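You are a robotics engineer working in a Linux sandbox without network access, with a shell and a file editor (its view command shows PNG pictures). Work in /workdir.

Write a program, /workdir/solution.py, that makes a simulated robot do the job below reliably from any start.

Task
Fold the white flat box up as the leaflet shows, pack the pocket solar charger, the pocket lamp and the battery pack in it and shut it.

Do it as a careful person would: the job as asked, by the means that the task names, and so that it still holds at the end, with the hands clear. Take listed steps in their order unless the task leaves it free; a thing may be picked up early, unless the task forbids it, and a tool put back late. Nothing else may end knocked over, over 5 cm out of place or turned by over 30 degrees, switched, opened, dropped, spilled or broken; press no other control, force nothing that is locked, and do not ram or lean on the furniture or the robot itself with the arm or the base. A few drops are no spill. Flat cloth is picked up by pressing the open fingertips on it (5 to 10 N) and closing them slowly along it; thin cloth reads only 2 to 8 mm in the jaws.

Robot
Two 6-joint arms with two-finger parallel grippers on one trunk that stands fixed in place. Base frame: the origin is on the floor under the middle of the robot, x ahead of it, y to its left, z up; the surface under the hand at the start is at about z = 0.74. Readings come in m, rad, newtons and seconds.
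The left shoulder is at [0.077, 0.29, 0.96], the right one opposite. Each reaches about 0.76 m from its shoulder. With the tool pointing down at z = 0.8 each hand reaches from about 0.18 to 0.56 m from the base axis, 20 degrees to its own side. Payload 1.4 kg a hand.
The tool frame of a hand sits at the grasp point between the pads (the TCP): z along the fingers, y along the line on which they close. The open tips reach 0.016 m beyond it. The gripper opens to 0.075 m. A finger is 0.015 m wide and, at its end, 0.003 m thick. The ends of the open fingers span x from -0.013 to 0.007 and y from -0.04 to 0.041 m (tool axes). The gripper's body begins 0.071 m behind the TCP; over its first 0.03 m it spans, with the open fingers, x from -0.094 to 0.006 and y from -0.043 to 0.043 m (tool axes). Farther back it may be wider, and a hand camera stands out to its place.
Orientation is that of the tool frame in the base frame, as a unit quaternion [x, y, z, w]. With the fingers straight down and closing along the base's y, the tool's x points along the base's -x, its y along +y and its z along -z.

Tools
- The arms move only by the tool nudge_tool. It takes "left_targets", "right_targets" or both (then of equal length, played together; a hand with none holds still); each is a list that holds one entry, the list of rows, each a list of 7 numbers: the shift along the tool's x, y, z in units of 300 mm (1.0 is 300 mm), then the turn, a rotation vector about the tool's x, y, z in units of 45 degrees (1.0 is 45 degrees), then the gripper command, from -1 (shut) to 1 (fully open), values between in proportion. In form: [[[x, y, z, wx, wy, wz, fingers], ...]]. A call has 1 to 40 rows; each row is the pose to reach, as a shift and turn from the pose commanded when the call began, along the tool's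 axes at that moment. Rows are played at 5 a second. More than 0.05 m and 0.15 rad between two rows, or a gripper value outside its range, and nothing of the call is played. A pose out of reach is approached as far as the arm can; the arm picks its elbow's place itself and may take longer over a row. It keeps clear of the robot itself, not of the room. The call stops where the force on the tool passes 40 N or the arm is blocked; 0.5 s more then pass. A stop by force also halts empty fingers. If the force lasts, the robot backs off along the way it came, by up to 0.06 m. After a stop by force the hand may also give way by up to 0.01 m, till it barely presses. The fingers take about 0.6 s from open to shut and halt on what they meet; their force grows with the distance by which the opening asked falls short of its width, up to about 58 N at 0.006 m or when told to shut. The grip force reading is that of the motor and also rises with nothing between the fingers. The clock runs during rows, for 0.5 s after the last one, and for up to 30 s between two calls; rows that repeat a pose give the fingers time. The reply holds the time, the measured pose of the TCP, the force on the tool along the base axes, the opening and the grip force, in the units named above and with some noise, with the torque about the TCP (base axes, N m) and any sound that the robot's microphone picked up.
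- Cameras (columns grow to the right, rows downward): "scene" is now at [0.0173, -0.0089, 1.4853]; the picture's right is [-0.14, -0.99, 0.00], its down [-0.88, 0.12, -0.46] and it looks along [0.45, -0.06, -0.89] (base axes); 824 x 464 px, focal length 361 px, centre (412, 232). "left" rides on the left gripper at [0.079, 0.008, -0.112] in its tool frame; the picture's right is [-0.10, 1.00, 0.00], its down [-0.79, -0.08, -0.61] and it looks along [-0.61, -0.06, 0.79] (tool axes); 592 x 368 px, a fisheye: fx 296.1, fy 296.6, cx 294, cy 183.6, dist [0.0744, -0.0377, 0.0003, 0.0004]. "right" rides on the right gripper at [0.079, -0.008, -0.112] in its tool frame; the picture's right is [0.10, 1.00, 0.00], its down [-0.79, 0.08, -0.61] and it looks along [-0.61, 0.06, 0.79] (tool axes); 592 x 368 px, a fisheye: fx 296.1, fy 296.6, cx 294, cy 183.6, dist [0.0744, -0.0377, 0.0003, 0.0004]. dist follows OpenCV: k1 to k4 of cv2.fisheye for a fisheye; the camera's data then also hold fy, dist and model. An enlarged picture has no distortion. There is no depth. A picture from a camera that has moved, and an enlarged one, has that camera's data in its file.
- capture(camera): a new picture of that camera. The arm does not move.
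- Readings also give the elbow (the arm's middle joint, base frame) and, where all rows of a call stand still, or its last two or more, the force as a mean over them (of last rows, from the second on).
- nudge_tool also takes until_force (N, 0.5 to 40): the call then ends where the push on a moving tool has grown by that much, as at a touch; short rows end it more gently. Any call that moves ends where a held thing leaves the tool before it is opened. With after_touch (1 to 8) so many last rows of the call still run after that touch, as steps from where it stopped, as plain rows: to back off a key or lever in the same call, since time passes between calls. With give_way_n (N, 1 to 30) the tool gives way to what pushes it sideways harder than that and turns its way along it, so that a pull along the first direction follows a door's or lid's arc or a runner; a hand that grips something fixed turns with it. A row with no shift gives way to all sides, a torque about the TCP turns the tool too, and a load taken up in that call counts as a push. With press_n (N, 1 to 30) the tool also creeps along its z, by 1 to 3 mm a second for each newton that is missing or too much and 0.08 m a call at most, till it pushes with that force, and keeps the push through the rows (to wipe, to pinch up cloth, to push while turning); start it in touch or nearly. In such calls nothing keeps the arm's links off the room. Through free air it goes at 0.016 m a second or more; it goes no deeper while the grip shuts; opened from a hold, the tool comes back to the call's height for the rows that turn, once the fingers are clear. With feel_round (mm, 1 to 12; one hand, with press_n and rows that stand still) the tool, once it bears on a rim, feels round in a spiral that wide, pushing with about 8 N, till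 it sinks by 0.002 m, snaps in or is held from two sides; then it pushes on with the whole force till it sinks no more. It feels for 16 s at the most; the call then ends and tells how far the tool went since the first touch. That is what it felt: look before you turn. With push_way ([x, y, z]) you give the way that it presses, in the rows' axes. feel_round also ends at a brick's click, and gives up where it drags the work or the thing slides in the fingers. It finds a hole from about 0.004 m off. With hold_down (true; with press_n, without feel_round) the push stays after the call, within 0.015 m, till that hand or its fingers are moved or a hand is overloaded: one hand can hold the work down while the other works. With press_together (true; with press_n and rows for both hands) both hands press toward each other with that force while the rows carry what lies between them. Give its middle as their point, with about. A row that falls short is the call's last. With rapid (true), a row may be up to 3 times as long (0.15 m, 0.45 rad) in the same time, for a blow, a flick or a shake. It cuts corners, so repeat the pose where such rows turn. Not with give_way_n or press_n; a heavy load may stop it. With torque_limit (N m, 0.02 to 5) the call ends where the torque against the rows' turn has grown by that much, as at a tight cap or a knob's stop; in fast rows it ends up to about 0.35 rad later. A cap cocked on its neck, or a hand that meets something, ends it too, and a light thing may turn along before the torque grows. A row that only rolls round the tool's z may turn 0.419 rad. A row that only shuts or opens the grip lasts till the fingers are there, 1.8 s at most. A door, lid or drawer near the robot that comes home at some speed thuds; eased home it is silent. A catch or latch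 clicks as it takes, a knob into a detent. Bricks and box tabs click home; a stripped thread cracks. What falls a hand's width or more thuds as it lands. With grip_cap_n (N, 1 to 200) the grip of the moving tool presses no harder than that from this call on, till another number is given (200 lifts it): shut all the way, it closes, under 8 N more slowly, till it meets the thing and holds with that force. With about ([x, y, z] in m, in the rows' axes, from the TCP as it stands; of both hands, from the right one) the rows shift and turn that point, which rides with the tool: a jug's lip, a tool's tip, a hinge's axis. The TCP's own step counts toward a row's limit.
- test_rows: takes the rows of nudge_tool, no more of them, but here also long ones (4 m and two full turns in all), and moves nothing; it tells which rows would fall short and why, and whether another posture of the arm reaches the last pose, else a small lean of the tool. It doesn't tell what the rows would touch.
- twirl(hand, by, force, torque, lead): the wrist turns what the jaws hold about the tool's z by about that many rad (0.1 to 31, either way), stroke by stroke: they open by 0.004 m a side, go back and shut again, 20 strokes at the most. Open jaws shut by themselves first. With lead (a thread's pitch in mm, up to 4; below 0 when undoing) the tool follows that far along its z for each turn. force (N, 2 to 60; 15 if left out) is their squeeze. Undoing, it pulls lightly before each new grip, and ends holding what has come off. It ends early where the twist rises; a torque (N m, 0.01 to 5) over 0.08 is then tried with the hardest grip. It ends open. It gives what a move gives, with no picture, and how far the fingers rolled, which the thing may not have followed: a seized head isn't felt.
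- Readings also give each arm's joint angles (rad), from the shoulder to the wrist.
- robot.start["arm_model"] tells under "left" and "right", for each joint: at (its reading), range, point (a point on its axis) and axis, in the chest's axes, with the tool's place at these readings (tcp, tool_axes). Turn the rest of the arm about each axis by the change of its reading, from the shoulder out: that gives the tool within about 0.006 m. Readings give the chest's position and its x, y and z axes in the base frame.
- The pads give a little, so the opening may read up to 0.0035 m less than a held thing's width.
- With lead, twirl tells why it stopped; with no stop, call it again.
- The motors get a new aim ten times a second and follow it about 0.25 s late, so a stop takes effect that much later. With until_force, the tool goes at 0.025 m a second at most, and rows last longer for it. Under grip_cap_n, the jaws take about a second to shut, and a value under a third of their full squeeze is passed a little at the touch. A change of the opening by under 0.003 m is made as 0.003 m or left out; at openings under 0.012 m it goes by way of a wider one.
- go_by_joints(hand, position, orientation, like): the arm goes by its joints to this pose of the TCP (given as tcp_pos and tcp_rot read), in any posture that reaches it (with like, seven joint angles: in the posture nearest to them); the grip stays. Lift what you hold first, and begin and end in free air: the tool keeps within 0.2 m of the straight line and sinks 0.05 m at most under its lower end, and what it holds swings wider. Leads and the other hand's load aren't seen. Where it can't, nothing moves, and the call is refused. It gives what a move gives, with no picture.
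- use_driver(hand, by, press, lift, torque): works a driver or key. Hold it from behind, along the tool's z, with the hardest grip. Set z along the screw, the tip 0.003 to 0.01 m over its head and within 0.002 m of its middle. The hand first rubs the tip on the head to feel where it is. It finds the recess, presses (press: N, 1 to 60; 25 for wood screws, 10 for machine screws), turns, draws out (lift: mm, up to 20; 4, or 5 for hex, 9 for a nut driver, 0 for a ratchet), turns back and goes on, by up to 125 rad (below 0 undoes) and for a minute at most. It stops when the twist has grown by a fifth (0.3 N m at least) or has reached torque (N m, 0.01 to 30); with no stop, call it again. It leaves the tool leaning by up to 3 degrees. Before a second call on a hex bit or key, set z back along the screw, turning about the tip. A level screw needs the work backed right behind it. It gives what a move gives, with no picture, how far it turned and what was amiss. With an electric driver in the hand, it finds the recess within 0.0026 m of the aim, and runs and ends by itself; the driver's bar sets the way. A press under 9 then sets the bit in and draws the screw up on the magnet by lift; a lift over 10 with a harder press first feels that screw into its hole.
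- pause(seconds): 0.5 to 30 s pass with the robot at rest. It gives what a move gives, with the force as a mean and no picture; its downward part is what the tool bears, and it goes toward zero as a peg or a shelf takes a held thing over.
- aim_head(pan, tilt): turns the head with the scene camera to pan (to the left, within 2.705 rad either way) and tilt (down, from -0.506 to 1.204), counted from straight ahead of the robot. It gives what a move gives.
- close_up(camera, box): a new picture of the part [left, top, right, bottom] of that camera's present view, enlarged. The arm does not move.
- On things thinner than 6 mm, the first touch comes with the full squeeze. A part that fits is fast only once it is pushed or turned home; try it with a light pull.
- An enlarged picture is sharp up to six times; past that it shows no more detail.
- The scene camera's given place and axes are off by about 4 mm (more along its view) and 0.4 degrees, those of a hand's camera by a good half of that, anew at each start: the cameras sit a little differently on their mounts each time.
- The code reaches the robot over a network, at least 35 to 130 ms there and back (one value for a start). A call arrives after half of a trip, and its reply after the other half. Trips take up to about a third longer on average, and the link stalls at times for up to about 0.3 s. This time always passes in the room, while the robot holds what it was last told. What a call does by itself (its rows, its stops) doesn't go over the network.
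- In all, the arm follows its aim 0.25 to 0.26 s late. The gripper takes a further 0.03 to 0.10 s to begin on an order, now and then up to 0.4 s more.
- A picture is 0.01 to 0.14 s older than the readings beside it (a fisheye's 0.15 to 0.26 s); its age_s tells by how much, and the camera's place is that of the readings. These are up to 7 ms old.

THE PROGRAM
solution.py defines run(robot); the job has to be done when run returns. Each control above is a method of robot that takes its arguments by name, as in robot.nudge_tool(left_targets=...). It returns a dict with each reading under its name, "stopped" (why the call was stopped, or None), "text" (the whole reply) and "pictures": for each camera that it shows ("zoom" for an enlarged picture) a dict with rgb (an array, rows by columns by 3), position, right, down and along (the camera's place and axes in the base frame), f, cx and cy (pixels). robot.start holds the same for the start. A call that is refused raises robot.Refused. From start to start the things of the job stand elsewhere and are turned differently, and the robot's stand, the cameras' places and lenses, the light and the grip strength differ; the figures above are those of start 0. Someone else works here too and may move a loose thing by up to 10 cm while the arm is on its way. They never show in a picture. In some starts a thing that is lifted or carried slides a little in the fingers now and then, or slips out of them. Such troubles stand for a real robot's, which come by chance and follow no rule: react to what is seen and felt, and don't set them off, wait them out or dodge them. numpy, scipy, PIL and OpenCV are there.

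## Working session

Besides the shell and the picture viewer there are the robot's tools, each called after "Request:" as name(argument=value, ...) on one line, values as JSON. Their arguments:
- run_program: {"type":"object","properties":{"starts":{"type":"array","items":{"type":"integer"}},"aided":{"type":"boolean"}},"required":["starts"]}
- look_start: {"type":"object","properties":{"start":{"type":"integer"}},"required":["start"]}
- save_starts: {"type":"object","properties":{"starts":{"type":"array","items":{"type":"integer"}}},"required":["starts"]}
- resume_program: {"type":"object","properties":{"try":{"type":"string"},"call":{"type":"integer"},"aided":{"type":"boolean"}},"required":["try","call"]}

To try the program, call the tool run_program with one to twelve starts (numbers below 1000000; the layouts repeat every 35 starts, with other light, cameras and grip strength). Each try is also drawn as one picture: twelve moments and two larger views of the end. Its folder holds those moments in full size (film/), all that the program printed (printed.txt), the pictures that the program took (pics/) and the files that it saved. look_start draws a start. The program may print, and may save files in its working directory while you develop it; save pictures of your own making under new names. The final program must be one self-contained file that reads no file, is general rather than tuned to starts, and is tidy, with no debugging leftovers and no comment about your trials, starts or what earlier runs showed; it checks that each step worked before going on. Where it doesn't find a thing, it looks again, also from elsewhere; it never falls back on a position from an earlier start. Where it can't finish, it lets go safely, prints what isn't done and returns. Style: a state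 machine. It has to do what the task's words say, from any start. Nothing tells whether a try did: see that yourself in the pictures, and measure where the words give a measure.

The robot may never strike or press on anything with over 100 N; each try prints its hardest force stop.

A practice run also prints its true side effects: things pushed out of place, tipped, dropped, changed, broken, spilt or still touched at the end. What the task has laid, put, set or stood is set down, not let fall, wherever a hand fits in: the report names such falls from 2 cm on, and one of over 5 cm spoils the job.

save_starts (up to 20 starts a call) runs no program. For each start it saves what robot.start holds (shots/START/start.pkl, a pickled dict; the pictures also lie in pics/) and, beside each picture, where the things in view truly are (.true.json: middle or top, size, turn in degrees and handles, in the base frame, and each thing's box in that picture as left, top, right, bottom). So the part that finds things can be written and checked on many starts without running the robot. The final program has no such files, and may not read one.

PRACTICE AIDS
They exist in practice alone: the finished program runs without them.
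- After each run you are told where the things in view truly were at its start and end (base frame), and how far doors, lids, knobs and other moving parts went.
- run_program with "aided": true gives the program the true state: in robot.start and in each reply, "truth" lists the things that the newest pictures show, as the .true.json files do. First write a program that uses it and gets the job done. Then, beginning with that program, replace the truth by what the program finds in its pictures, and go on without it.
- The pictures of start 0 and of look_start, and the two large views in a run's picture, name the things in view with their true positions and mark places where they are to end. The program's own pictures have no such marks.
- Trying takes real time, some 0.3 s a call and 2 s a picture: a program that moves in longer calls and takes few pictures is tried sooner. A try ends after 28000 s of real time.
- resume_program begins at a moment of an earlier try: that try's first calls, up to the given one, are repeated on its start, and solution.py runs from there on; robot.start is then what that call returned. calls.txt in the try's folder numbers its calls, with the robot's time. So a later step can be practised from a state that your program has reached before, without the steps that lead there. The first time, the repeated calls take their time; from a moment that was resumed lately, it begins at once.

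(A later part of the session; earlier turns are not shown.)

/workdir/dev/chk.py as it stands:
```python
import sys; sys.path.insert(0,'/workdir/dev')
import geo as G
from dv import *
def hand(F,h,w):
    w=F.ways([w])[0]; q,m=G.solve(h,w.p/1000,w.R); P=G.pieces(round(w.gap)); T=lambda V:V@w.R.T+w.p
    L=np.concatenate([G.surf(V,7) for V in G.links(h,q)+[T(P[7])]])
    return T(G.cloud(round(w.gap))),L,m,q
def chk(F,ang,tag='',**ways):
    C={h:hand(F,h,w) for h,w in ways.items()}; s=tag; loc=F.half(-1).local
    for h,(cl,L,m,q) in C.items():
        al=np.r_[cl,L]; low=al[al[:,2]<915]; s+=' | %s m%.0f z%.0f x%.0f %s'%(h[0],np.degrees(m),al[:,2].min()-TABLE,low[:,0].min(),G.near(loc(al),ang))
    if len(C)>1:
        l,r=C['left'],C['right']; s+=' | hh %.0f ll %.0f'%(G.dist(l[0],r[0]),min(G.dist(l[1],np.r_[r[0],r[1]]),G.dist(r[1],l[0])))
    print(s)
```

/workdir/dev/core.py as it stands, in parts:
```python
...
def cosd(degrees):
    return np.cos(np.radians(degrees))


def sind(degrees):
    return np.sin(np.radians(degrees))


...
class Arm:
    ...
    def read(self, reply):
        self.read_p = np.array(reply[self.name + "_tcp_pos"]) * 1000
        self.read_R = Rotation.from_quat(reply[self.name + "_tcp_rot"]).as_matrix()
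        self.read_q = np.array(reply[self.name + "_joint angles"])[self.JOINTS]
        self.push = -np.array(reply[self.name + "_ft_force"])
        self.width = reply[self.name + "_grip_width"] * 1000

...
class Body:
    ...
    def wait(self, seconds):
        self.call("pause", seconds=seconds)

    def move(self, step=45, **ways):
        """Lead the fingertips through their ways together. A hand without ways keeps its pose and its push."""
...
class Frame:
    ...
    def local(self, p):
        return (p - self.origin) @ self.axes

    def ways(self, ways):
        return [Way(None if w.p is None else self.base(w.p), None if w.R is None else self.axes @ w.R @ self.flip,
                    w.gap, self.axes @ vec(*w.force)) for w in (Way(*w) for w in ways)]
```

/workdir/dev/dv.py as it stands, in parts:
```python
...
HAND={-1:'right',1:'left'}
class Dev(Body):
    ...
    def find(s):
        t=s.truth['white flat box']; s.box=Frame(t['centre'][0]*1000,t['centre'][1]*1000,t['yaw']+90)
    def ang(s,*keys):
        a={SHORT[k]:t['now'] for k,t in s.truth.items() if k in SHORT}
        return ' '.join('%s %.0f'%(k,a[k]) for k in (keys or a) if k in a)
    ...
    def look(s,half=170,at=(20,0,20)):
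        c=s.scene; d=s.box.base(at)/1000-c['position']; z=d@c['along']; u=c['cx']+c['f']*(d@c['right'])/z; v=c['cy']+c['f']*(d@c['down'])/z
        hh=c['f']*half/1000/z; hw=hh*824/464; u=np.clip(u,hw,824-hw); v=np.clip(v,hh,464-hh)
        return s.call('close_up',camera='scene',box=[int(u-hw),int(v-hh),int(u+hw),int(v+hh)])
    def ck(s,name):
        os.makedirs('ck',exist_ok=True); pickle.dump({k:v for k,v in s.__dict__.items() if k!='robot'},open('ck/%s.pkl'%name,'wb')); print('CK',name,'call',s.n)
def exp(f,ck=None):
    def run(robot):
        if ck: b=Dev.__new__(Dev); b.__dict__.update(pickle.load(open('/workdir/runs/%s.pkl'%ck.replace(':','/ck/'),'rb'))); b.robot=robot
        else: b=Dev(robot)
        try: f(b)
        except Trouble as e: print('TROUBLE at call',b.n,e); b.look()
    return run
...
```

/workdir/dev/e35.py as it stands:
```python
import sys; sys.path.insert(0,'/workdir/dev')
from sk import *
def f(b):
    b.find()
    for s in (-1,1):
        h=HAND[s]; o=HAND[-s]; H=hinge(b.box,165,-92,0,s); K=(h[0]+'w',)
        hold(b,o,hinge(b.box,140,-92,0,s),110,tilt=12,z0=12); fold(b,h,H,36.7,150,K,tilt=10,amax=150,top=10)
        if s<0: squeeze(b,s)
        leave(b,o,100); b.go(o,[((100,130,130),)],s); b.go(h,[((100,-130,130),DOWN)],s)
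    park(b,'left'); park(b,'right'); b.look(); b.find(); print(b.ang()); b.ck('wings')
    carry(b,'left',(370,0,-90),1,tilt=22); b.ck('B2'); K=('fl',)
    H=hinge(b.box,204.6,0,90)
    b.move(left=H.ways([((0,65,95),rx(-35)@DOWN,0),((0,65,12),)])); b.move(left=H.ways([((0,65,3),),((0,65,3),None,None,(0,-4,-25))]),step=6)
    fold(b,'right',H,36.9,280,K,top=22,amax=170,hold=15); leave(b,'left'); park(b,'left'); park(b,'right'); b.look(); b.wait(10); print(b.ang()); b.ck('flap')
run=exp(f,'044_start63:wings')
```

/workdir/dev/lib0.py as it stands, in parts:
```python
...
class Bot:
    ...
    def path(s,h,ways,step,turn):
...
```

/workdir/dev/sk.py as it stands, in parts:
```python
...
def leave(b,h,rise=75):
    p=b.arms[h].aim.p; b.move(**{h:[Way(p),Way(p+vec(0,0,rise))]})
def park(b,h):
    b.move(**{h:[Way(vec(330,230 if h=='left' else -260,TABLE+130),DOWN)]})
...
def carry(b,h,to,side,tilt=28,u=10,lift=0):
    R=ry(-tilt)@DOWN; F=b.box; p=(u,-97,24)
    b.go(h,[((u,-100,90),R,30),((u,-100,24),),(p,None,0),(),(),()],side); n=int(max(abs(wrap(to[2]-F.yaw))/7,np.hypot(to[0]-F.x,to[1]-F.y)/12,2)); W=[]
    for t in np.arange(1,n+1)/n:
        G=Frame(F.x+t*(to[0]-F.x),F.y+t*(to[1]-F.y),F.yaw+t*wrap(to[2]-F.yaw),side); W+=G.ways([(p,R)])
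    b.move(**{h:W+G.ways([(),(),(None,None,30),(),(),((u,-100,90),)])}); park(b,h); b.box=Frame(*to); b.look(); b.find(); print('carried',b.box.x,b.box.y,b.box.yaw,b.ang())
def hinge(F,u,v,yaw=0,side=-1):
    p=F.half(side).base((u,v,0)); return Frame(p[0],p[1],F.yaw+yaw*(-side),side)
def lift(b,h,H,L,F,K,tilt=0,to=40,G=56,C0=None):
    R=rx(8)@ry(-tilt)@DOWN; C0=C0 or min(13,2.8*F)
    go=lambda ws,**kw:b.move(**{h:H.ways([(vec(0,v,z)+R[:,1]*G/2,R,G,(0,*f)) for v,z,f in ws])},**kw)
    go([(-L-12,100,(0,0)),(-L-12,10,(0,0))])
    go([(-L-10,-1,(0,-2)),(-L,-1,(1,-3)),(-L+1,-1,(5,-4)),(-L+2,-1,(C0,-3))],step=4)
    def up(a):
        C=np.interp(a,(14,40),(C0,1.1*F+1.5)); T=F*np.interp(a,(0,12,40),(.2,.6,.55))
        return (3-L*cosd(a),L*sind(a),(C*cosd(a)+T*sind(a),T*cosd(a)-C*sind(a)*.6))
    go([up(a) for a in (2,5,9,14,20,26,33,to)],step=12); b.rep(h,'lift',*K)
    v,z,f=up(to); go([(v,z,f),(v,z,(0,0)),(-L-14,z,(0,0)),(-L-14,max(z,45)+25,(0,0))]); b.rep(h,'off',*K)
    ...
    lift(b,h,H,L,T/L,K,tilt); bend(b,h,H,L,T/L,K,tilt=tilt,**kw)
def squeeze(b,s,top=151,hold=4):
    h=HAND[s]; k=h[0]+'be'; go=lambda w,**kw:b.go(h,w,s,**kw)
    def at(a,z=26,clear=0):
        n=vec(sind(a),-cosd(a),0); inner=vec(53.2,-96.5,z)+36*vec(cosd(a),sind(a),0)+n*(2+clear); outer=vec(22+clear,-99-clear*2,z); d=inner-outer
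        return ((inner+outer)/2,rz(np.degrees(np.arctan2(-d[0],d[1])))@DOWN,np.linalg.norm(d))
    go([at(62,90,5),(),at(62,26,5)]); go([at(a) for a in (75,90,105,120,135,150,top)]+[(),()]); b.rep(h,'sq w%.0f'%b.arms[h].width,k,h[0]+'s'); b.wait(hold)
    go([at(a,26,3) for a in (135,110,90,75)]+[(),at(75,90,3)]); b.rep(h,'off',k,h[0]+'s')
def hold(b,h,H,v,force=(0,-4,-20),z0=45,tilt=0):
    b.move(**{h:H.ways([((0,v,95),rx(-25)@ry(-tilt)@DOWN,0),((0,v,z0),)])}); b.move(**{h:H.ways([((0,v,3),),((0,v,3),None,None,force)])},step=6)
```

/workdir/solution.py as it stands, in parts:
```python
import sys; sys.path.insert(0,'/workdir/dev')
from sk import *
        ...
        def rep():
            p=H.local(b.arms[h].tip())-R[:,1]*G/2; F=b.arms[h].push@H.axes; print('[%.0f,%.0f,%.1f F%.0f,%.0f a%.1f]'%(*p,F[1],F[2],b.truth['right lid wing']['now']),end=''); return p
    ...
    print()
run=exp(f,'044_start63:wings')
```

Request:
resume_program(try="044_start63", call=193, aided=true)

```text
start 63: the program ran to its end; ended at 468 s after 29 calls; force stops 0; side effects: pk box lid is still touched; picture: runs/048_start63/film.png
truly, at the start (base frame, m): white flat box middle [0.378, -0.088, 0.741], turned -90.0 degrees; pocket solar charger middle [0.356, 0.105, 0.748], turned 56.0 degrees; white flat box inside top [0.38, -0.088, 0.743], turned -90.0 degrees; pocket lamp middle [0.453, 0.107, 0.749], turned -126.0 degrees; battery pack middle [0.548, 0.113, 0.749], turned -26.0 degrees; white flat box front wall middle [0.299, -0.088, 0.741], turned to -0.0 degrees (shut 90.0, open 0.0); white flat box wall top middle [0.273, -0.088, 0.741], turned to -0.0 degrees (shut 90.0, open 0.0); white flat box inner wall middle [0.248, -0.088, 0.741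], turned to -0.0 degrees (shut 90.0, open 0.0); white flat box right front ear middle [0.297, -0.207, 0.741], turned to -0.0 degrees (shut 90.0, open 0.0); white flat box right side middle [0.378, -0.207, 0.741], turned to 0.0 degrees (shut 90.0, open 0.0); white flat box left front ear middle [0.297, 0.031, 0.741], turned to -0.0 degrees (shut 90.0, open 0.0); white flat box back wall middle [0.458, -0.088, 0.741], turned to -0.0 degrees (shut 90.0, open 0.0); white flat box left side middle [0.378, 0.031, 0.741], turned to 0.0 degrees (shut 90.0, open 0.0); white flat box right back ear middle [0.457, -0.207, 0.741], turned to 0.0 degrees (shut 90.0, open 0.0); white flat box left back ear middle [0.457, 0.031, 0.741], turned to 0.0 degrees (shut 90.0, open 0.0); white flat box lid middle [0.532, -0.088, 0.741], turned to -0.0 degrees (shut 90.0, open 0.0)
truly, at the end (base frame, m): white flat box middle [0.345, -0.044, 0.742], turned -90.0 degrees; pocket solar charger middle [0.299, 0.162, 0.748], turned 90.0 degrees; white flat box inside top [0.347, -0.044, 0.743], turned -90.0 degrees; pocket lamp middle [0.399, 0.168, 0.749], turned -90.0 degrees; battery pack middle [0.549, 0.119, 0.749], turned -22.0 degrees; white flat box right lid wing middle [0.501, -0.152, 0.742], turned to 0.5 degrees (shut 90.0, open 0.0); white flat box lid middle [0.498, -0.044, 0.741], turned to 0.1 degrees (shut 90.0, open 0.0); white flat box back wall middle [0.424, -0.044, 0.741], turned to -0.1 degrees (shut 90.0, open 0.0); white flat box left lid wing middle [0.501, 0.064, 0.742], turned to 0.4 degrees (shut 90.0, open 0.0); white flat box left back ear middle [0.395, 0.026, 0.763], turned to 97.7 degrees (shut 90.0, open 0.0); white flat box lid flap middle [0.568, -0.044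, 0.742], turned to 0.1 degrees (shut 90.0, open 0.0); white flat box right back ear middle [0.405, -0.116, 0.764], turned to 74.4 degrees (shut 90.0, open 0.0); white flat box left side middle [0.345, 0.052, 0.764], turned to 91.6 degrees (shut 90.0, open 0.0); white flat box right side middle [0.345, -0.141, 0.764], turned to 89.3 degrees (shut 90.0, open 0.0); white flat box inner wall middle [0.295, -0.044, 0.764], turned to 88.0 degrees (shut 90.0, open 0.0); white flat box wall top middle [0.292, -0.044, 0.786], turned to 91.1 degrees (shut 90.0, open 0.0)
truly, parts that move: white flat box front wall turns from 90 (shut) to 0 (open) degrees: -0 at the start, -0 to 89.4 on the way, 89.4 at the end; white flat box wall top turns from 90 (shut) to 0 (open) degrees: -0 at the start, -0 to 91.2 on the way, 91.1 at the end; white flat box inner wall turns from 90 (shut) to 0 (open) degrees: -0 at the start, -0 to 88 on the way, 88 at the end; white flat box right front ear turns from 90 (shut) to 0 (open) degrees: -0 at the start, -0 to 89.6 on the way, 89.6 at the end; white flat box right side turns from 90 (shut) to 0 (open) degrees: 0 at the start, 0 to 89.3 on the way, 89.3 at the end; white flat box left front ear turns from 90 (shut) to 0 (open) degrees: -0 at the start, -0 to 89.6 on the way, 89.6 at the end; white flat box back wall turns from 90 (shut) to 0 (open) degrees: -0 at the start, -0.1 to -0 on the way, -0.1 at the end; white flat box left side turns from 90 (shut) to 0 (open) degrees: 0 at the start, 0 to 91.7 on the way, 91.6 at the end

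G 56 [-4,-30,-0.2 F11,-5 a0.4][-4,-29,0.7 F11,0 a0.5][-4,-30,1.8 F10,1 a1.9][-4,-29,4.7 F10,1 a5.9]
G 56 [-4,-30,-0.2 F11,-5 a1.3][-4,-29,4.5 F10,2 a7.2]
G 0 [-3,-33,-0.1 F11,-4 a0.8][-3,-32,1.6 F13,-1 a3.0][-3,-32,2.7 F12,1 a3.6][-3,-32,3.8 F12,0 a5.3]
G 0 [-4,-32,0.2 F12,-4 a0.7][-3,-32,3.7 F12,1 a4.7]
G 56 [-4,-30,0.1 F11,-5 a1.4][-3,-29,1.9 F11,1 a2.2][-3,-29,3.6 F11,1 a5.4][-3,-29,5.9 F10,2 a9.4][-3,-30,7.5 F8,2 a11.9]
```

```bash
cd /workdir; python3 - <<'E'
s=open('dev/sk.py').read(); a=s.index('def lift('); z=s.index('def squeeze(')
s=s[:a]+'''def tr(b,h,H,K,off=0):
    p=H.local(b.arms[h].tip())-off; F=b.arms[h].push@H.axes; print('[%.0f,%.0f F%.0f,%.0f %s]'%(p[1],p[2],F[1],F[2],b.ang(*K).replace(K[0]+' ','')),end=''); return p
def lift(b,h,H,L,P,K,tilt=0,to=33,G=22):
    R=rx(8)@ry(-tilt)@DOWN; off=R[:,1]*G/2
    go=lambda ws,**kw:b.move(**{h:H.ways([(vec(0,v,z)+off,R,G,(0,*f)) for v,z,f in ws])},**kw)
    go([(-L-12,100,(0,0)),(-L-12,10,(0,0))])
    go([(-L-10,-1,(0,-2)),(-L,-1,(1,-3)),(-L+2,-1,(5,-4)),(-L+5,-1,(P,-3))],step=4); z0=tr(b,h,H,K,off)[2]; a=0; z=0
    for i in range(14):
        z+=L/11; go([(5-L*cosd(a),z,(P*np.interp(a,(16,35),(1,.6)),P*.18))]); p=tr(b,h,H,K,off); a=np.degrees(np.arcsin(np.clip((p[2]-z0)/L,-1,1)))
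        if a>to or p[1]>20-L*cosd(a): break
    z=p[2]; go([(p[1]-3,z,(0,0)),(-L-14,z,(0,0)),(-L-14,max(z,45)+5,(0,0))]); tr(b,h,H,K,off); print()
def follow(b,h,H,ways,f,K,limit=14):
    f=vec(*f)
    for p,R in ways:
        b.move(**{h:H.ways([(p,R,0,f)])},step=8); f=f+(p-tr(b,h,H,K))*vec(0,.15,.3); f*=min(1,limit/np.linalg.norm(f))
    return f
def bend(b,h,H,L,F,K,top=18,amax=160,tilt=0,hold=6,lean=22):
    go=lambda w,**kw:b.move(**{h:H.ways(w)},**kw); R=lambda lean:rx(lean)@ry(-tilt)@DOWN
    go([((0,-L-14,50),R(lean),0),(),((0,-L-12,8),)])
    go([((0,-L-8,0),None,0,(0,0,-1)),((0,-L+2,0),None,0,(0,.5*F,-1))],step=6); tr(b,h,H,K); r=.7*L
    def arc(a): return (vec(0,-r*cosd(a)-3.5*sind(a),1.5+r*sind(a)-2*cosd(a)*(a<90)),R(15))
    f=follow(b,h,H,[(vec(0,-L*cosd(a)+2,L*sind(a)-d),R(lean)) for a,d in ((25,10),(40,12),(55,13))]+[arc(a) for a in (75,92,108,122,135,146)],(0,.8*F,0),K)
    p=arc(amax)[0]; go([(p,None,0,vec(0,f[1]*.6,f[2]))]); go([(p,None,0,(0,f[1]*.5,-top))]*2,step=8); tr(b,h,H,K); b.wait(hold)
    go([(p,)]+[arc(x) for x in (120,90)]+[((0,-30,35),),((0,-30,90),)],step=25); tr(b,h,H,K); print()
def fold(b,h,H,L,P,F,K,tilt=0,**kw):
    lift(b,h,H,L,P,K,tilt); bend(b,h,H,L,F,K,tilt=tilt,**kw)
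'''+s[z:]
open('dev/sk.py','w').write(s)
s=open('dev/e35.py').read().replace("36.7,150,K,tilt=10,amax=150,top=10","36.7,12,4,K,tilt=10,amax=155,top=7").replace("36.9,280,K","36.9,13,6,K")
open('dev/e35.py','w').write(s)
E
cp dev/e35.py solution.py
```

```text
(no output)
```

Request:
resume_program(try="044_start63", call=193, aided=true)

```text
start 63: the program ran to its end; ended at 493 s after 41 calls; force stops 0; side effects: pk box lid is still touched; picture: runs/049_start63/film.png
truly, at the start (base frame, m): white flat box middle [0.378, -0.088, 0.741], turned -90.0 degrees; pocket solar charger middle [0.356, 0.105, 0.748], turned 56.0 degrees; white flat box inside top [0.38, -0.088, 0.743], turned -90.0 degrees; pocket lamp middle [0.453, 0.107, 0.749], turned -126.0 degrees; battery pack middle [0.548, 0.113, 0.749], turned -26.0 degrees; white flat box front wall middle [0.299, -0.088, 0.741], turned to -0.0 degrees (shut 90.0, open 0.0); white flat box wall top middle [0.273, -0.088, 0.741], turned to -0.0 degrees (shut 90.0, open 0.0); white flat box inner wall middle [0.248, -0.088, 0.741], turned to -0.0 degrees (shut 90.0, open 0.0); white flat box right front ear middle [0.297, -0.207, 0.741], turned to -0.0 degrees (shut 90.0, open 0.0); white flat box right side middle [0.378, -0.207, 0.741], turned to 0.0 degrees (shut 90.0, open 0.0); white flat box left front ear middle [0.297, 0.031, 0.741], turned to -0.0 degrees (shut 90.0, open 0.0); white flat box back wall middle [0.458, -0.088, 0.741], turned to -0.0 degrees (shut 90.0, open 0.0); white flat box left side middle [0.378, 0.031, 0.741], turned to 0.0 degrees (shut 90.0, open 0.0); white flat box right back ear middle [0.457, -0.207, 0.741], turned to 0.0 degrees (shut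 90.0, open 0.0); white flat box left back ear middle [0.457, 0.031, 0.741], turned to 0.0 degrees (shut 90.0, open 0.0); white flat box lid middle [0.532, -0.088, 0.741], turned to -0.0 degrees (shut 90.0, open 0.0)
truly, at the end (base frame, m): white flat box middle [0.345, -0.044, 0.742], turned -90.0 degrees; pocket solar charger middle [0.299, 0.162, 0.748], turned 90.0 degrees; white flat box inside top [0.347, -0.044, 0.743], turned -90.0 degrees; pocket lamp middle [0.399, 0.168, 0.749], turned -90.0 degrees; battery pack middle [0.549, 0.119, 0.749], turned -22.0 degrees; white flat box left lid wing middle [0.501, 0.064, 0.742], turned to -0.1 degrees (shut 90.0, open 0.0); white flat box lid middle [0.498, -0.044, 0.742], turned to 0.1 degrees (shut 90.0, open 0.0); white flat box back wall middle [0.424, -0.044, 0.742], turned to -0.1 degrees (shut 90.0, open 0.0); white flat box right lid wing middle [0.501, -0.148, 0.753], turned to 45.6 degrees (shut 90.0, open 0.0); white flat box right back ear middle [0.398, -0.115, 0.763], turned to 89.8 degrees (shut 90.0, open 0.0); white flat box lid flap middle [0.568, -0.044, 0.742], turned to 0.1 degrees (shut 90.0, open 0.0); white flat box left back ear middle [0.395, 0.026, 0.763], turned to 97.7 degrees (shut 90.0, open 0.0); white flat box right side middle [0.345, -0.14, 0.764], turned to 91.7 degrees (shut 90.0, open 0.0); white flat box left side middle [0.345, 0.051, 0.764], turned to 91.6 degrees (shut 90.0, open 0.0); white flat box inner wall middle [0.295, -0.045, 0.764], turned to 88.0 degrees (shut 90.0, open 0.0); white flat box wall top middle [0.291, -0.045, 0.786], turned to 91.1 degrees (shut 90.0, open 0.0)
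truly, parts that move: white flat box front wall turns from 90 (shut) to 0 (open) degrees: -0 at the start, -0 to 89.4 on the way, 89.4 at the end; white flat box wall top turns from 90 (shut) to 0 (open) degrees: -0 at the start, -0 to 91.2 on the way, 91.1 at the end; white flat box inner wall turns from 90 (shut) to 0 (open) degrees: -0 at the start, -0 to 88 on the way, 88 at the end; white flat box right front ear turns from 90 (shut) to 0 (open) degrees: -0 at the start, -0 to 89.6 on the way, 89.6 at the end; white flat box right side turns from 90 (shut) to 0 (open) degrees: 0 at the start, 0 to 91.7 on the way, 91.7 at the end; white flat box left front ear turns from 90 (shut) to 0 (open) degrees: -0 at the start, -0 to 89.6 on the way, 89.6 at the end; white flat box back wall turns from 90 (shut) to 0 (open) degrees: -0 at the start, -0.1 to -0 on the way, -0.1 at the end; white flat box left side turns from 90 (shut) to 0 (open) degrees: 0 at the start, 0 to 91.7 on the way, 91.6 at the end
[-29,0 F11,-5 -0][-29,2 F12,1 2][-29,7 F11,1 9][-28,10 F12,0 13][-27,13 F11,1 19][34,33 F-2,2 3][-53,48 F-0,1 3]
[-36,0 F4,-2 3][-35,5 F6,0 7][-34,7 F5,1 11][-32,12 F7,2 18][16,41 F1,1 72][16,32 F1,0 46][4,17 F0,1 46][11,21 F1,0 46][18,22 F0,0 46][18,17 F0,0 46][15,2 F-0,-4 46][-33,85 F0,0 46]
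sq w23 (27 -89 23) F (-1 -0 -0) rbe 153 rs 92 
off (46 -86 89) F (1 -0 -0) rbe 90 rs 92 
[-28,1 F11,-7 -0][-28,3 F14,1 0][-29,5 F12,0 4][-28,8 F11,1 8] STOP 233 stopped in row 1 (left hand): the arm was blocked (hand on something outside); the command
TROUBLE at call 233 stopped in row 1 (left hand): the arm was blocked (hand on something outside); the commanded pose is now the measured one
```

```bash
cd /workdir; python3 - <<'E'
s=open('dev/sk.py').read(); a=s.index('def bend('); z=s.index('def squeeze(')
s=s[:a]+'''def bend(b,h,H,L,F,K,top=18,amax=160,tilt=0,hold=6,lean=25):
    go=lambda w,**kw:b.move(**{h:H.ways(w)},**kw); R=lambda lean:rx(lean)@ry(-tilt)@DOWN
    go([((0,-L-14,45),R(lean),0),((0,-L-12,8),)])
    go([((0,-L-6,0),None,0,(0,0,-1)),((0,-L+4,0),None,0,(0,.5*F,-1))],step=6); tr(b,h,H,K); r=.66*L
    def arc(a): return (vec(0,-r*cosd(a)-3.5*sind(a),1.5+r*sind(a)-2*cosd(a)*(a<90)),R(np.interp(a,(55,90),(lean,15))))
    f=follow(b,h,H,[(vec(0,-L*cosd(a)+5.5,L*sind(a)-12),R(lean)) for a in (25,36,47)]+[arc(a) for a in (60,75,90,105,120,135,148)],(0,F,0),K)
    p=arc(amax)[0]; go([(p,None,0,vec(0,f[1]*.6,f[2]))]); go([(p,None,0,(0,f[1]*.5,-top))]*2,step=8); tr(b,h,H,K); b.wait(hold)
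    go([(p,)]+[arc(x) for x in (120,90)]+[((0,-30,35),),((0,-30,90),)],step=25); tr(b,h,H,K); print()
def tipover(b,h,o,H,p,R,K,tilt=0,to=45,roll=1):
    """p,R: pinch of the other hand in the hinge frame"""
    b.move(**{h:H.ways([((0,-20,90),rx(15)@ry(-tilt)@DOWN,0),((0,-20,12),)])}); b.move(**{h:H.ways([((0,-20,3),),((0,-20,3),None,None,(0,0,-18))])},step=6)
    go=lambda w,**kw:b.move(**{o:H.ways(w)},**kw); p=vec(*p); up=vec(0,0,65); c=vec(0,0,1.5)
    go([(p+up,R,34),(),(p,),(None,None,0),(),(),()])
    at=lambda a:(c+rx(a)@(p-c),rx(a*roll)@R,0,rx(a)@vec(0,0,min(a/8,1.5)))
    go([at(a) for a in np.linspace(0,to,7)[1:]],step=15); b.wait(2); b.rep(o,'tipped',*K)
    go([at(a) for a in np.linspace(to,0,7)[1:]]+[(),(None,None,34),(),(),(p+up,)],step=20); leave(b,h,45); b.rep(o,'back',*K)
'''+s[z:]
open('dev/sk.py','w').write(s)
E
cat > dev/e35.py <<'E'
import sys; sys.path.insert(0,'/workdir/dev')
from sk import *
def f(b):
    b.find()
    for s in (-1,1):
        h=HAND[s]; o=HAND[-s]; H=hinge(b.box,165,-92,0,s); K=(h[0]+'w','lid','bw','wt')
        tipover(b,h,o,H,(-218,142,26),rx(-20)@rz(-90)@DOWN,K,tilt=10); b.find(); H=hinge(b.box,165,-92,0,s)
        hold(b,o,hinge(b.box,140,-92,0,s),110,tilt=12,z0=12); bend(b,h,H,36.7,3.5,K[:1],tilt=10,amax=158,top=6)
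        if s<0: squeeze(b,s)
        leave(b,o,100); b.go(o,[((100,130,130),)],s); b.go(h,[((100,-130,130),DOWN)],s)
    park(b,'left'); park(b,'right'); b.look(); b.find(); print(b.ang()); b.ck('wings')
    carry(b,'left',(350,20,-80),1,tilt=22); b.ck('B2'); K=('fl','lid','bw','wt')
    H=hinge(b.box,204.6,0,90)
    tipover(b,'right','left',H,(97,180,24),rz(-90)@ry(-40)@DOWN,K,roll=.5); b.find(); H=hinge(b.box,204.6,0,90)
    b.move(left=H.ways([((0,75,95),rx(-30)@DOWN,0),((0,68,12),)])); b.move(left=H.ways([((0,68,3),),((0,68,3),None,None,(0,-2,-22))]),step=6)
    bend(b,'right',H,36.9,4.5,K[:1],top=22,amax=170,hold=15); leave(b,'left'); park(b,'left'); park(b,'right'); b.look(); b.wait(10); print(b.ang()); b.ck('flap')
run=exp(f,'044_start63:wings')
E
cp dev/e35.py solution.py
```

```text
(no output)
```

Request:
resume_program(try="044_start63", call=193, aided=true)

```text
start 63: the program ran to its end; ended at 437 s after 4 calls; force stops 0; side effects: pk box front is still touched; pk box inner is still touched; pk box right dust is still touched; picture: runs/050_start63/film.png
truly, at the start (base frame, m): white flat box middle [0.378, -0.088, 0.741], turned -90.0 degrees; pocket solar charger middle [0.356, 0.105, 0.748], turned 56.0 degrees; white flat box inside top [0.38, -0.088, 0.743], turned -90.0 degrees; pocket lamp middle [0.453, 0.107, 0.749], turned -126.0 degrees; battery pack middle [0.548, 0.113, 0.749], turned -26.0 degrees; white flat box front wall middle [0.299, -0.088, 0.741], turned to -0.0 degrees (shut 90.0, open 0.0); white flat box wall top middle [0.273, -0.088, 0.741], turned to -0.0 degrees (shut 90.0, open 0.0); white flat box inner wall middle [0.248, -0.088, 0.741], turned to -0.0 degrees (shut 90.0, open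 0.0); white flat box right front ear middle [0.297, -0.207, 0.741], turned to -0.0 degrees (shut 90.0, open 0.0); white flat box right side middle [0.378, -0.207, 0.741], turned to 0.0 degrees (shut 90.0, open 0.0); white flat box left front ear middle [0.297, 0.031, 0.741], turned to -0.0 degrees (shut 90.0, open 0.0); white flat box back wall middle [0.458, -0.088, 0.741], turned to -0.0 degrees (shut 90.0, open 0.0); white flat box left side middle [0.378, 0.031, 0.741], turned to 0.0 degrees (shut 90.0, open 0.0); white flat box right back ear middle [0.457, -0.207, 0.741], turned to 0.0 degrees (shut 90.0, open 0.0); white flat box left back ear middle [0.457, 0.031, 0.741], turned to 0.0 degrees (shut 90.0, open 0.0); white flat box lid middle [0.532, -0.088, 0.741], turned to -0.0 degrees (shut 90.0, open 0.0)
truly, at the end (base frame, m): white flat box middle [0.344, -0.046, 0.742], turned -89.0 degrees; pocket solar charger middle [0.299, 0.162, 0.748], turned 90.0 degrees; white flat box inside top [0.346, -0.046, 0.744], turned -89.0 degrees; pocket lamp middle [0.399, 0.168, 0.749], turned -90.0 degrees; battery pack middle [0.549, 0.119, 0.749], turned -22.0 degrees; white flat box left front ear middle [0.29, 0.021, 0.764], turned to 89.6 degrees (shut 90.0, open 0.0); white flat box right lid wing middle [0.501, -0.152, 0.741], turned to 0.2 degrees (shut 90.0, open 0.0); white flat box wall top middle [0.29, -0.046, 0.787], turned to 91.2 degrees (shut 90.0, open 0.0); white flat box inner wall middle [0.294, -0.046, 0.765], turned to 89.4 degrees (shut 90.0, open 0.0); white flat box front wall middle [0.287, -0.046, 0.765], turned to 89.5 degrees (shut 90.0, open 0.0); white flat box left side middle [0.343, 0.05, 0.766], turned to 91.7 degrees (shut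 90.0, open 0.0); white flat box left back ear middle [0.393, 0.025, 0.765], turned to 97.7 degrees (shut 90.0, open 0.0); white flat box right back ear middle [0.405, -0.117, 0.765], turned to 74.4 degrees (shut 90.0, open 0.0); white flat box lid middle [0.497, -0.044, 0.742], turned to 0.5 degrees (shut 90.0, open 0.0); white flat box lid flap middle [0.567, -0.044, 0.742], turned to 0.1 degrees (shut 90.0, open 0.0); white flat box back wall middle [0.423, -0.045, 0.742], turned to -0.7 degrees (shut 90.0, open 0.0)
truly, parts that move: white flat box front wall turns from 90 (shut) to 0 (open) degrees: -0 at the start, -0 to 89.5 on the way, 89.5 at the end; white flat box wall top turns from 90 (shut) to 0 (open) degrees: -0 at the start, -0 to 91.2 on the way, 91.2 at the end; white flat box inner wall turns from 90 (shut) to 0 (open) degrees: -0 at the start, -0 to 89.4 on the way, 89.4 at the end; white flat box right front ear turns from 90 (shut) to 0 (open) degrees: -0 at the start, -0 to 89.6 on the way, 89.6 at the end; white flat box right side turns from 90 (shut) to 0 (open) degrees: 0 at the start, 0 to 89.3 on the way, 89.3 at the end; white flat box left front ear turns from 90 (shut) to 0 (open) degrees: -0 at the start, -0 to 89.6 on the way, 89.6 at the end; white flat box back wall turns from 90 (shut) to 0 (open) degrees: -0 at the start, -0.7 to -0 on the way, -0.7 at the end; white flat box left side turns from 90 (shut) to 0 (open) degrees: 0 at the start, 0 to 91.7 on the way, 91.7 at the end
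TROUBLE at call 196 the left hand cannot reach [292. -46. 853.]
```

```bash
cd /workdir; ls; ls dev; ls runs | tail -8; wc -l dev/core.py dev/dv.py dev/sk.py dev/geo.py dev/model0.py dev/e35.py dev/chk.py
```

```text
dev
pics
runs
shots
solution.py
start0
tab.py
__pycache__
bot1.py
bot2.py
c1.py
cal1.py
cal2.py
cal3.py
chk.py
ck
core.py
dv.py
e1.py
e10.py
e11.py
e12.py
e13.py
e14.py
e15.py
e16.py
e17.py
e18.py
e19.py
e2.py
e20.py
e21.py
e22.py
e23.py
e24.py
e25.py
e26.py
e27.py
e28.py
e29.py
e3.py
e30.py
e31.py
e32.py
e33.py
e34.py
e35.py
e36.py
e4.py
e5.py
e6.py
e7.py
e8.py
e9.py
fric.py
g1.py
geo.py
kin0.py
lib0.py
model0.py
mont.py
plan1.py
plan2.py
qerr.py
rays.py
rays2.py
reach.py
rect.py
sk.py
stiff.py
survey.py
043_start63
044_start63
045_start63
046_start63
047_start63
048_start63
049_start63
050_start63
  252 dev/core.py
   45 dev/dv.py
   88 dev/sk.py
   78 dev/geo.py
   87 dev/model0.py
   17 dev/e35.py
   14 dev/chk.py
  581 total
```

```bash
cd /workdir; cat dev/core.py
```

```text
import re
from collections import namedtuple

import cv2
import numpy as np
from scipy.spatial.transform import Rotation

TABLE = 740.0
HANDS = ("left", "right")
OTHER = {"left": "right", "right": "left"}


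def vec(*a):
    return np.array(a, float)


def unit(v):
    return np.asarray(v, float) / np.linalg.norm(v)


def turn(rotvec):
    return cv2.Rodrigues(np.asarray(rotvec, float))[0]


def turn_of(matrix):
    return Rotation.from_matrix(matrix).as_rotvec()


def rx(degrees):
    return turn([np.radians(degrees), 0, 0])


def ry(degrees):
    return turn([0, np.radians(degrees), 0])


def rz(degrees):
    return turn([0, 0, np.radians(degrees)])


def cosd(degrees):
    return np.cos(np.radians(degrees))


def sind(degrees):
    return np.sin(np.radians(degrees))


def wrap(degrees):
    return (degrees + 180) % 360 - 180


DOWN = np.diag([-1.0, 1.0, -1.0])
MIRROR = np.diag([1.0, -1.0, 1.0])
TIP = vec(0, 0, 16)

Way = namedtuple("Way", "p R gap force", defaults=(None, None, None, (0, 0, 0)))


class Trouble(Exception):
    """A step did not go as planned."""


class Arm:
    """One arm: its kinematics, what it was last told, and what it last read."""

    JOINTS = [0, 1, 3, 4, 5, 6]
    STIFFNESS = vec(80, 80, 80, 10, 10, 10) * 1000
    FRICTION = vec(3.5, 5, 3, 3.5, 4, 3.5) / 1000

    def __init__(self, name, start):
        model = start["arm_model"][name]
        chest = np.array(start["chest position"]) * 1000
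        self.name = name
        self.home = np.array(model["at"])[self.JOINTS]
        self.points = np.array(model["point"])[self.JOINTS] * 1000 + chest
        self.axes = np.array([unit(a) for a in np.array(model["axis"])[self.JOINTS]])
        self.limits = np.array(model["range"])[self.JOINTS]
        self.tcp = np.array(model["tcp"]) * 1000 + chest
        u, _, v = np.linalg.svd(np.array(model["tool_axes"]).T)
        self.tool = u @ v
        self.errors = np.zeros(18)
        self.read(start)
        self.gap = self.width
        self.restart()

    def read(self, reply):
        self.read_p = np.array(reply[self.name + "_tcp_pos"]) * 1000
        self.read_R = Rotation.from_quat(reply[self.name + "_tcp_rot"]).as_matrix()
        self.read_q = np.array(reply[self.name + "_joint angles"])[self.JOINTS]
        self.push = -np.array(reply[self.name + "_ft_force"])
        self.width = reply[self.name + "_grip_width"] * 1000

    def restart(self):
        """Take the measured pose as the commanded one, as the robot does after a stop."""
        self.told = (self.read_p, self.read_R)
        self.q = self.joints()
        self.heading = np.zeros(6)
        self.aim = Way(*self.true_tip(self.q), self.gap, np.zeros(3))

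    def chain(self, q):
        R, t, points, axes = np.eye(3), np.zeros(3), [], []
        for point, axis, angle in zip(self.points, self.axes, q - self.home):
            points.append(R @ point + t)
            axes.append(R @ axis)
            step = turn(axis * angle)
            t, R = t + R @ (point - step @ point), R @ step
        return R @ self.tcp + t, R @ self.tool, np.array(points), np.array(axes)

    def inverse(self, p, R, q, offset=0):
        for _ in range(40):
            at, facing, points, axes = self.chain(q + offset)
            miss = np.r_[p - at, 200 * turn_of(R @ facing.T)]
            if np.linalg.norm(miss) < 0.02:
                break
            J = np.r_[np.cross(axes, at - points).T, 200 * axes.T]
            step = np.linalg.solve(J.T @ J + 10 * np.eye(6), J.T @ miss)
            q = np.clip(q + step * min(1, 0.4 / abs(step).max()), *self.limits.T)
        return q, np.linalg.norm(miss)

    def joints(self):
        return self.inverse(self.read_p, self.read_R, self.read_q)[0]

    def true_tip(self, q, errors=None):
        e = self.errors if errors is None else errors
        p, R = self.chain(q + e[:6])[:2]
        mount, foot = turn(e[9:12]), self.points[0]
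        return foot + e[6:9] + mount @ (p + R @ TIP - foot), mount @ R

    def tip(self):
        return self.true_tip(self.joints())[0]

    def solve(self, p, R, q):
        e = self.errors
        mount, foot = turn(e[9:12]), self.points[0]
        return self.inverse(foot + mount.T @ (p - R @ TIP - e[6:9] - foot), mount.T @ R, q, e[:6])

    def plan(self, ways, step):
        """Commands (TCP position, rotation, opening) that lead the fingertip through the ways."""
        commands, last, q, heading = [], self.aim, self.q, self.heading
        for way in ways:
            way = Way(*(np.asarray(old if new is None else new, float) for old, new in zip(last, way)))
            spin = turn_of(last.R.T @ way.R)
            n = int(np.ceil(max(np.linalg.norm(way.p - last.p) / step, np.linalg.norm(spin) / 0.135,
                                np.linalg.norm(way.force - last.force) / 5, 1) - 1e-9))
            for share in np.arange(1, n + 1) / n:
                p, force = last.p + share * (way.p - last.p), last.force + share * (way.force - last.force)
                before = q
                q, miss = self.solve(p, last.R @ turn(spin * share), q)
                if miss > 6:
                    raise Trouble("the %s hand cannot reach %s" % (self.name, p.round()))
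                heading = np.clip(heading + (q - before) / self.FRICTION, -1, 1)
                at, R, points, axes = self.chain(q)
                lead = np.cross(axes, at + R @ TIP - points) @ force / self.STIFFNESS + heading * self.FRICTION
                commands.append((*self.chain(np.clip(q + lead, *self.limits.T))[:2], float(way.gap)))
            last = way
        return commands, (last, q, heading)

    def rows(self, commands):
        p, R = self.told
        return [[*map(float, R.T @ (q - p) / 300), *map(float, turn_of(R.T @ S) / (np.pi / 4)),
                 float(np.clip(gap / 37.5 - 1, -1, 1))] for q, S, gap in commands]


def between(a, b, share):
    return a[0] + share * (b[0] - a[0]), a[1] @ turn(share * turn_of(a[1].T @ b[1])), b[2]


def strides(a, b):
    return int(np.ceil(max(np.linalg.norm(b[0] - a[0]) / 49, np.linalg.norm(turn_of(a[1].T @ b[1])) / 0.148, 1)))


class Body:
    """Both arms behind one interface."""

    def __init__(self, robot):
        self.robot = robot
        self.arms = {h: Arm(h, robot.start) for h in HANDS}
        self.heard = ""

    def call(self, name, **arguments):
        reply = getattr(self.robot, name)(**arguments)
        if "left_tcp_pos" in reply:
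            for arm in self.arms.values():
                arm.read(reply)
        self.heard += " ".join(line for line in reply["text"].split("\n") if "click" in line)
        return reply

    def wait(self, seconds):
        self.call("pause", seconds=seconds)

    def move(self, step=45, **ways):
        """Lead the fingertips through their ways together. A hand without ways keeps its pose and its push."""
        plans = {h: self.arms[h].plan(w, step) for h, w in ways.items() if w}
        count = max(len(commands) for commands, _ in plans.values())
        standing = {h: (*arm.told, arm.gap) for h, arm in self.arms.items()}
        todo = {h: plans[h][0] + plans[h][0][-1:] * (count - len(plans[h][0])) for h in plans}
        stops = 0
        while count:
            rows, origin = {h: [] for h in todo}, []
            last = {h: self.arms[h].told for h in todo}
            for i in range(count):
                n = max(strides(last[h], todo[h][i]) for h in todo)
                far = max(np.linalg.norm(turn_of(self.arms[h].told[1].T @ todo[h][i][1])) for h in todo)
                if origin and (len(origin) + n > 40 or far > 2.9):
                    break
                for h in todo:
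                    rows[h] += [between(last[h], todo[h][i], k / n) for k in range(1, n + 1)]
                    last[h] = todo[h][i]
                origin += [i] * n
            reply = self.call("nudge_tool", **{h + "_targets": [self.arms[h].rows(rows[h])] for h in rows})
            done = origin[-1] + 1
            for h in rows:
                self.arms[h].told, self.arms[h].gap = last[h][:2], last[h][2]
            if reply["stopped"] or "out of reach" in reply["text"]:
                why = reply["stopped"] or reply["text"].split("out of reach")[1].split("\n")[0]
                stops += 1
                if not reply["stopped"] or "blocked" in why or stops > 2:
                    for arm in self.arms.values():
                        arm.restart()
                    raise Trouble(why)
                row = re.search(r"row (\d+)", why)
                done = origin[min(int(row.group(1)), len(origin)) - 1] if row else done - 1
                for h, arm in self.arms.items():
                    arm.told = (arm.read_p, arm.read_R)
                    todo.setdefault(h, [standing[h]] * count)
            todo, count = {h: commands[done:] for h, commands in todo.items()}, count - done
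        for h, (_, state) in plans.items():
            self.arms[h].aim, self.arms[h].q, self.arms[h].heading = state


class Frame:
    """A place on the table: x, y and the heading of the u axis. With side = 1, v is mirrored."""

    def __init__(self, x, y, yaw, side=-1):
        self.x, self.y, self.yaw, self.side = x, y, yaw, side
        self.origin = vec(x, y, TABLE)
        self.flip = MIRROR if side > 0 else np.eye(3)
        self.axes = rz(yaw) @ self.flip

    def half(self, side):
        return Frame(self.x, self.y, self.yaw, side)

    def base(self, p):
        return self.origin + np.asarray(p, float) @ self.axes.T

    def local(self, p):
        return (p - self.origin) @ self.axes

    def ways(self, ways):
        return [Way(None if w.p is None else self.base(w.p), None if w.R is None else self.axes @ w.R @ self.flip,
                    w.gap, self.axes @ vec(*w.force)) for w in (Way(*w) for w in ways)]
```

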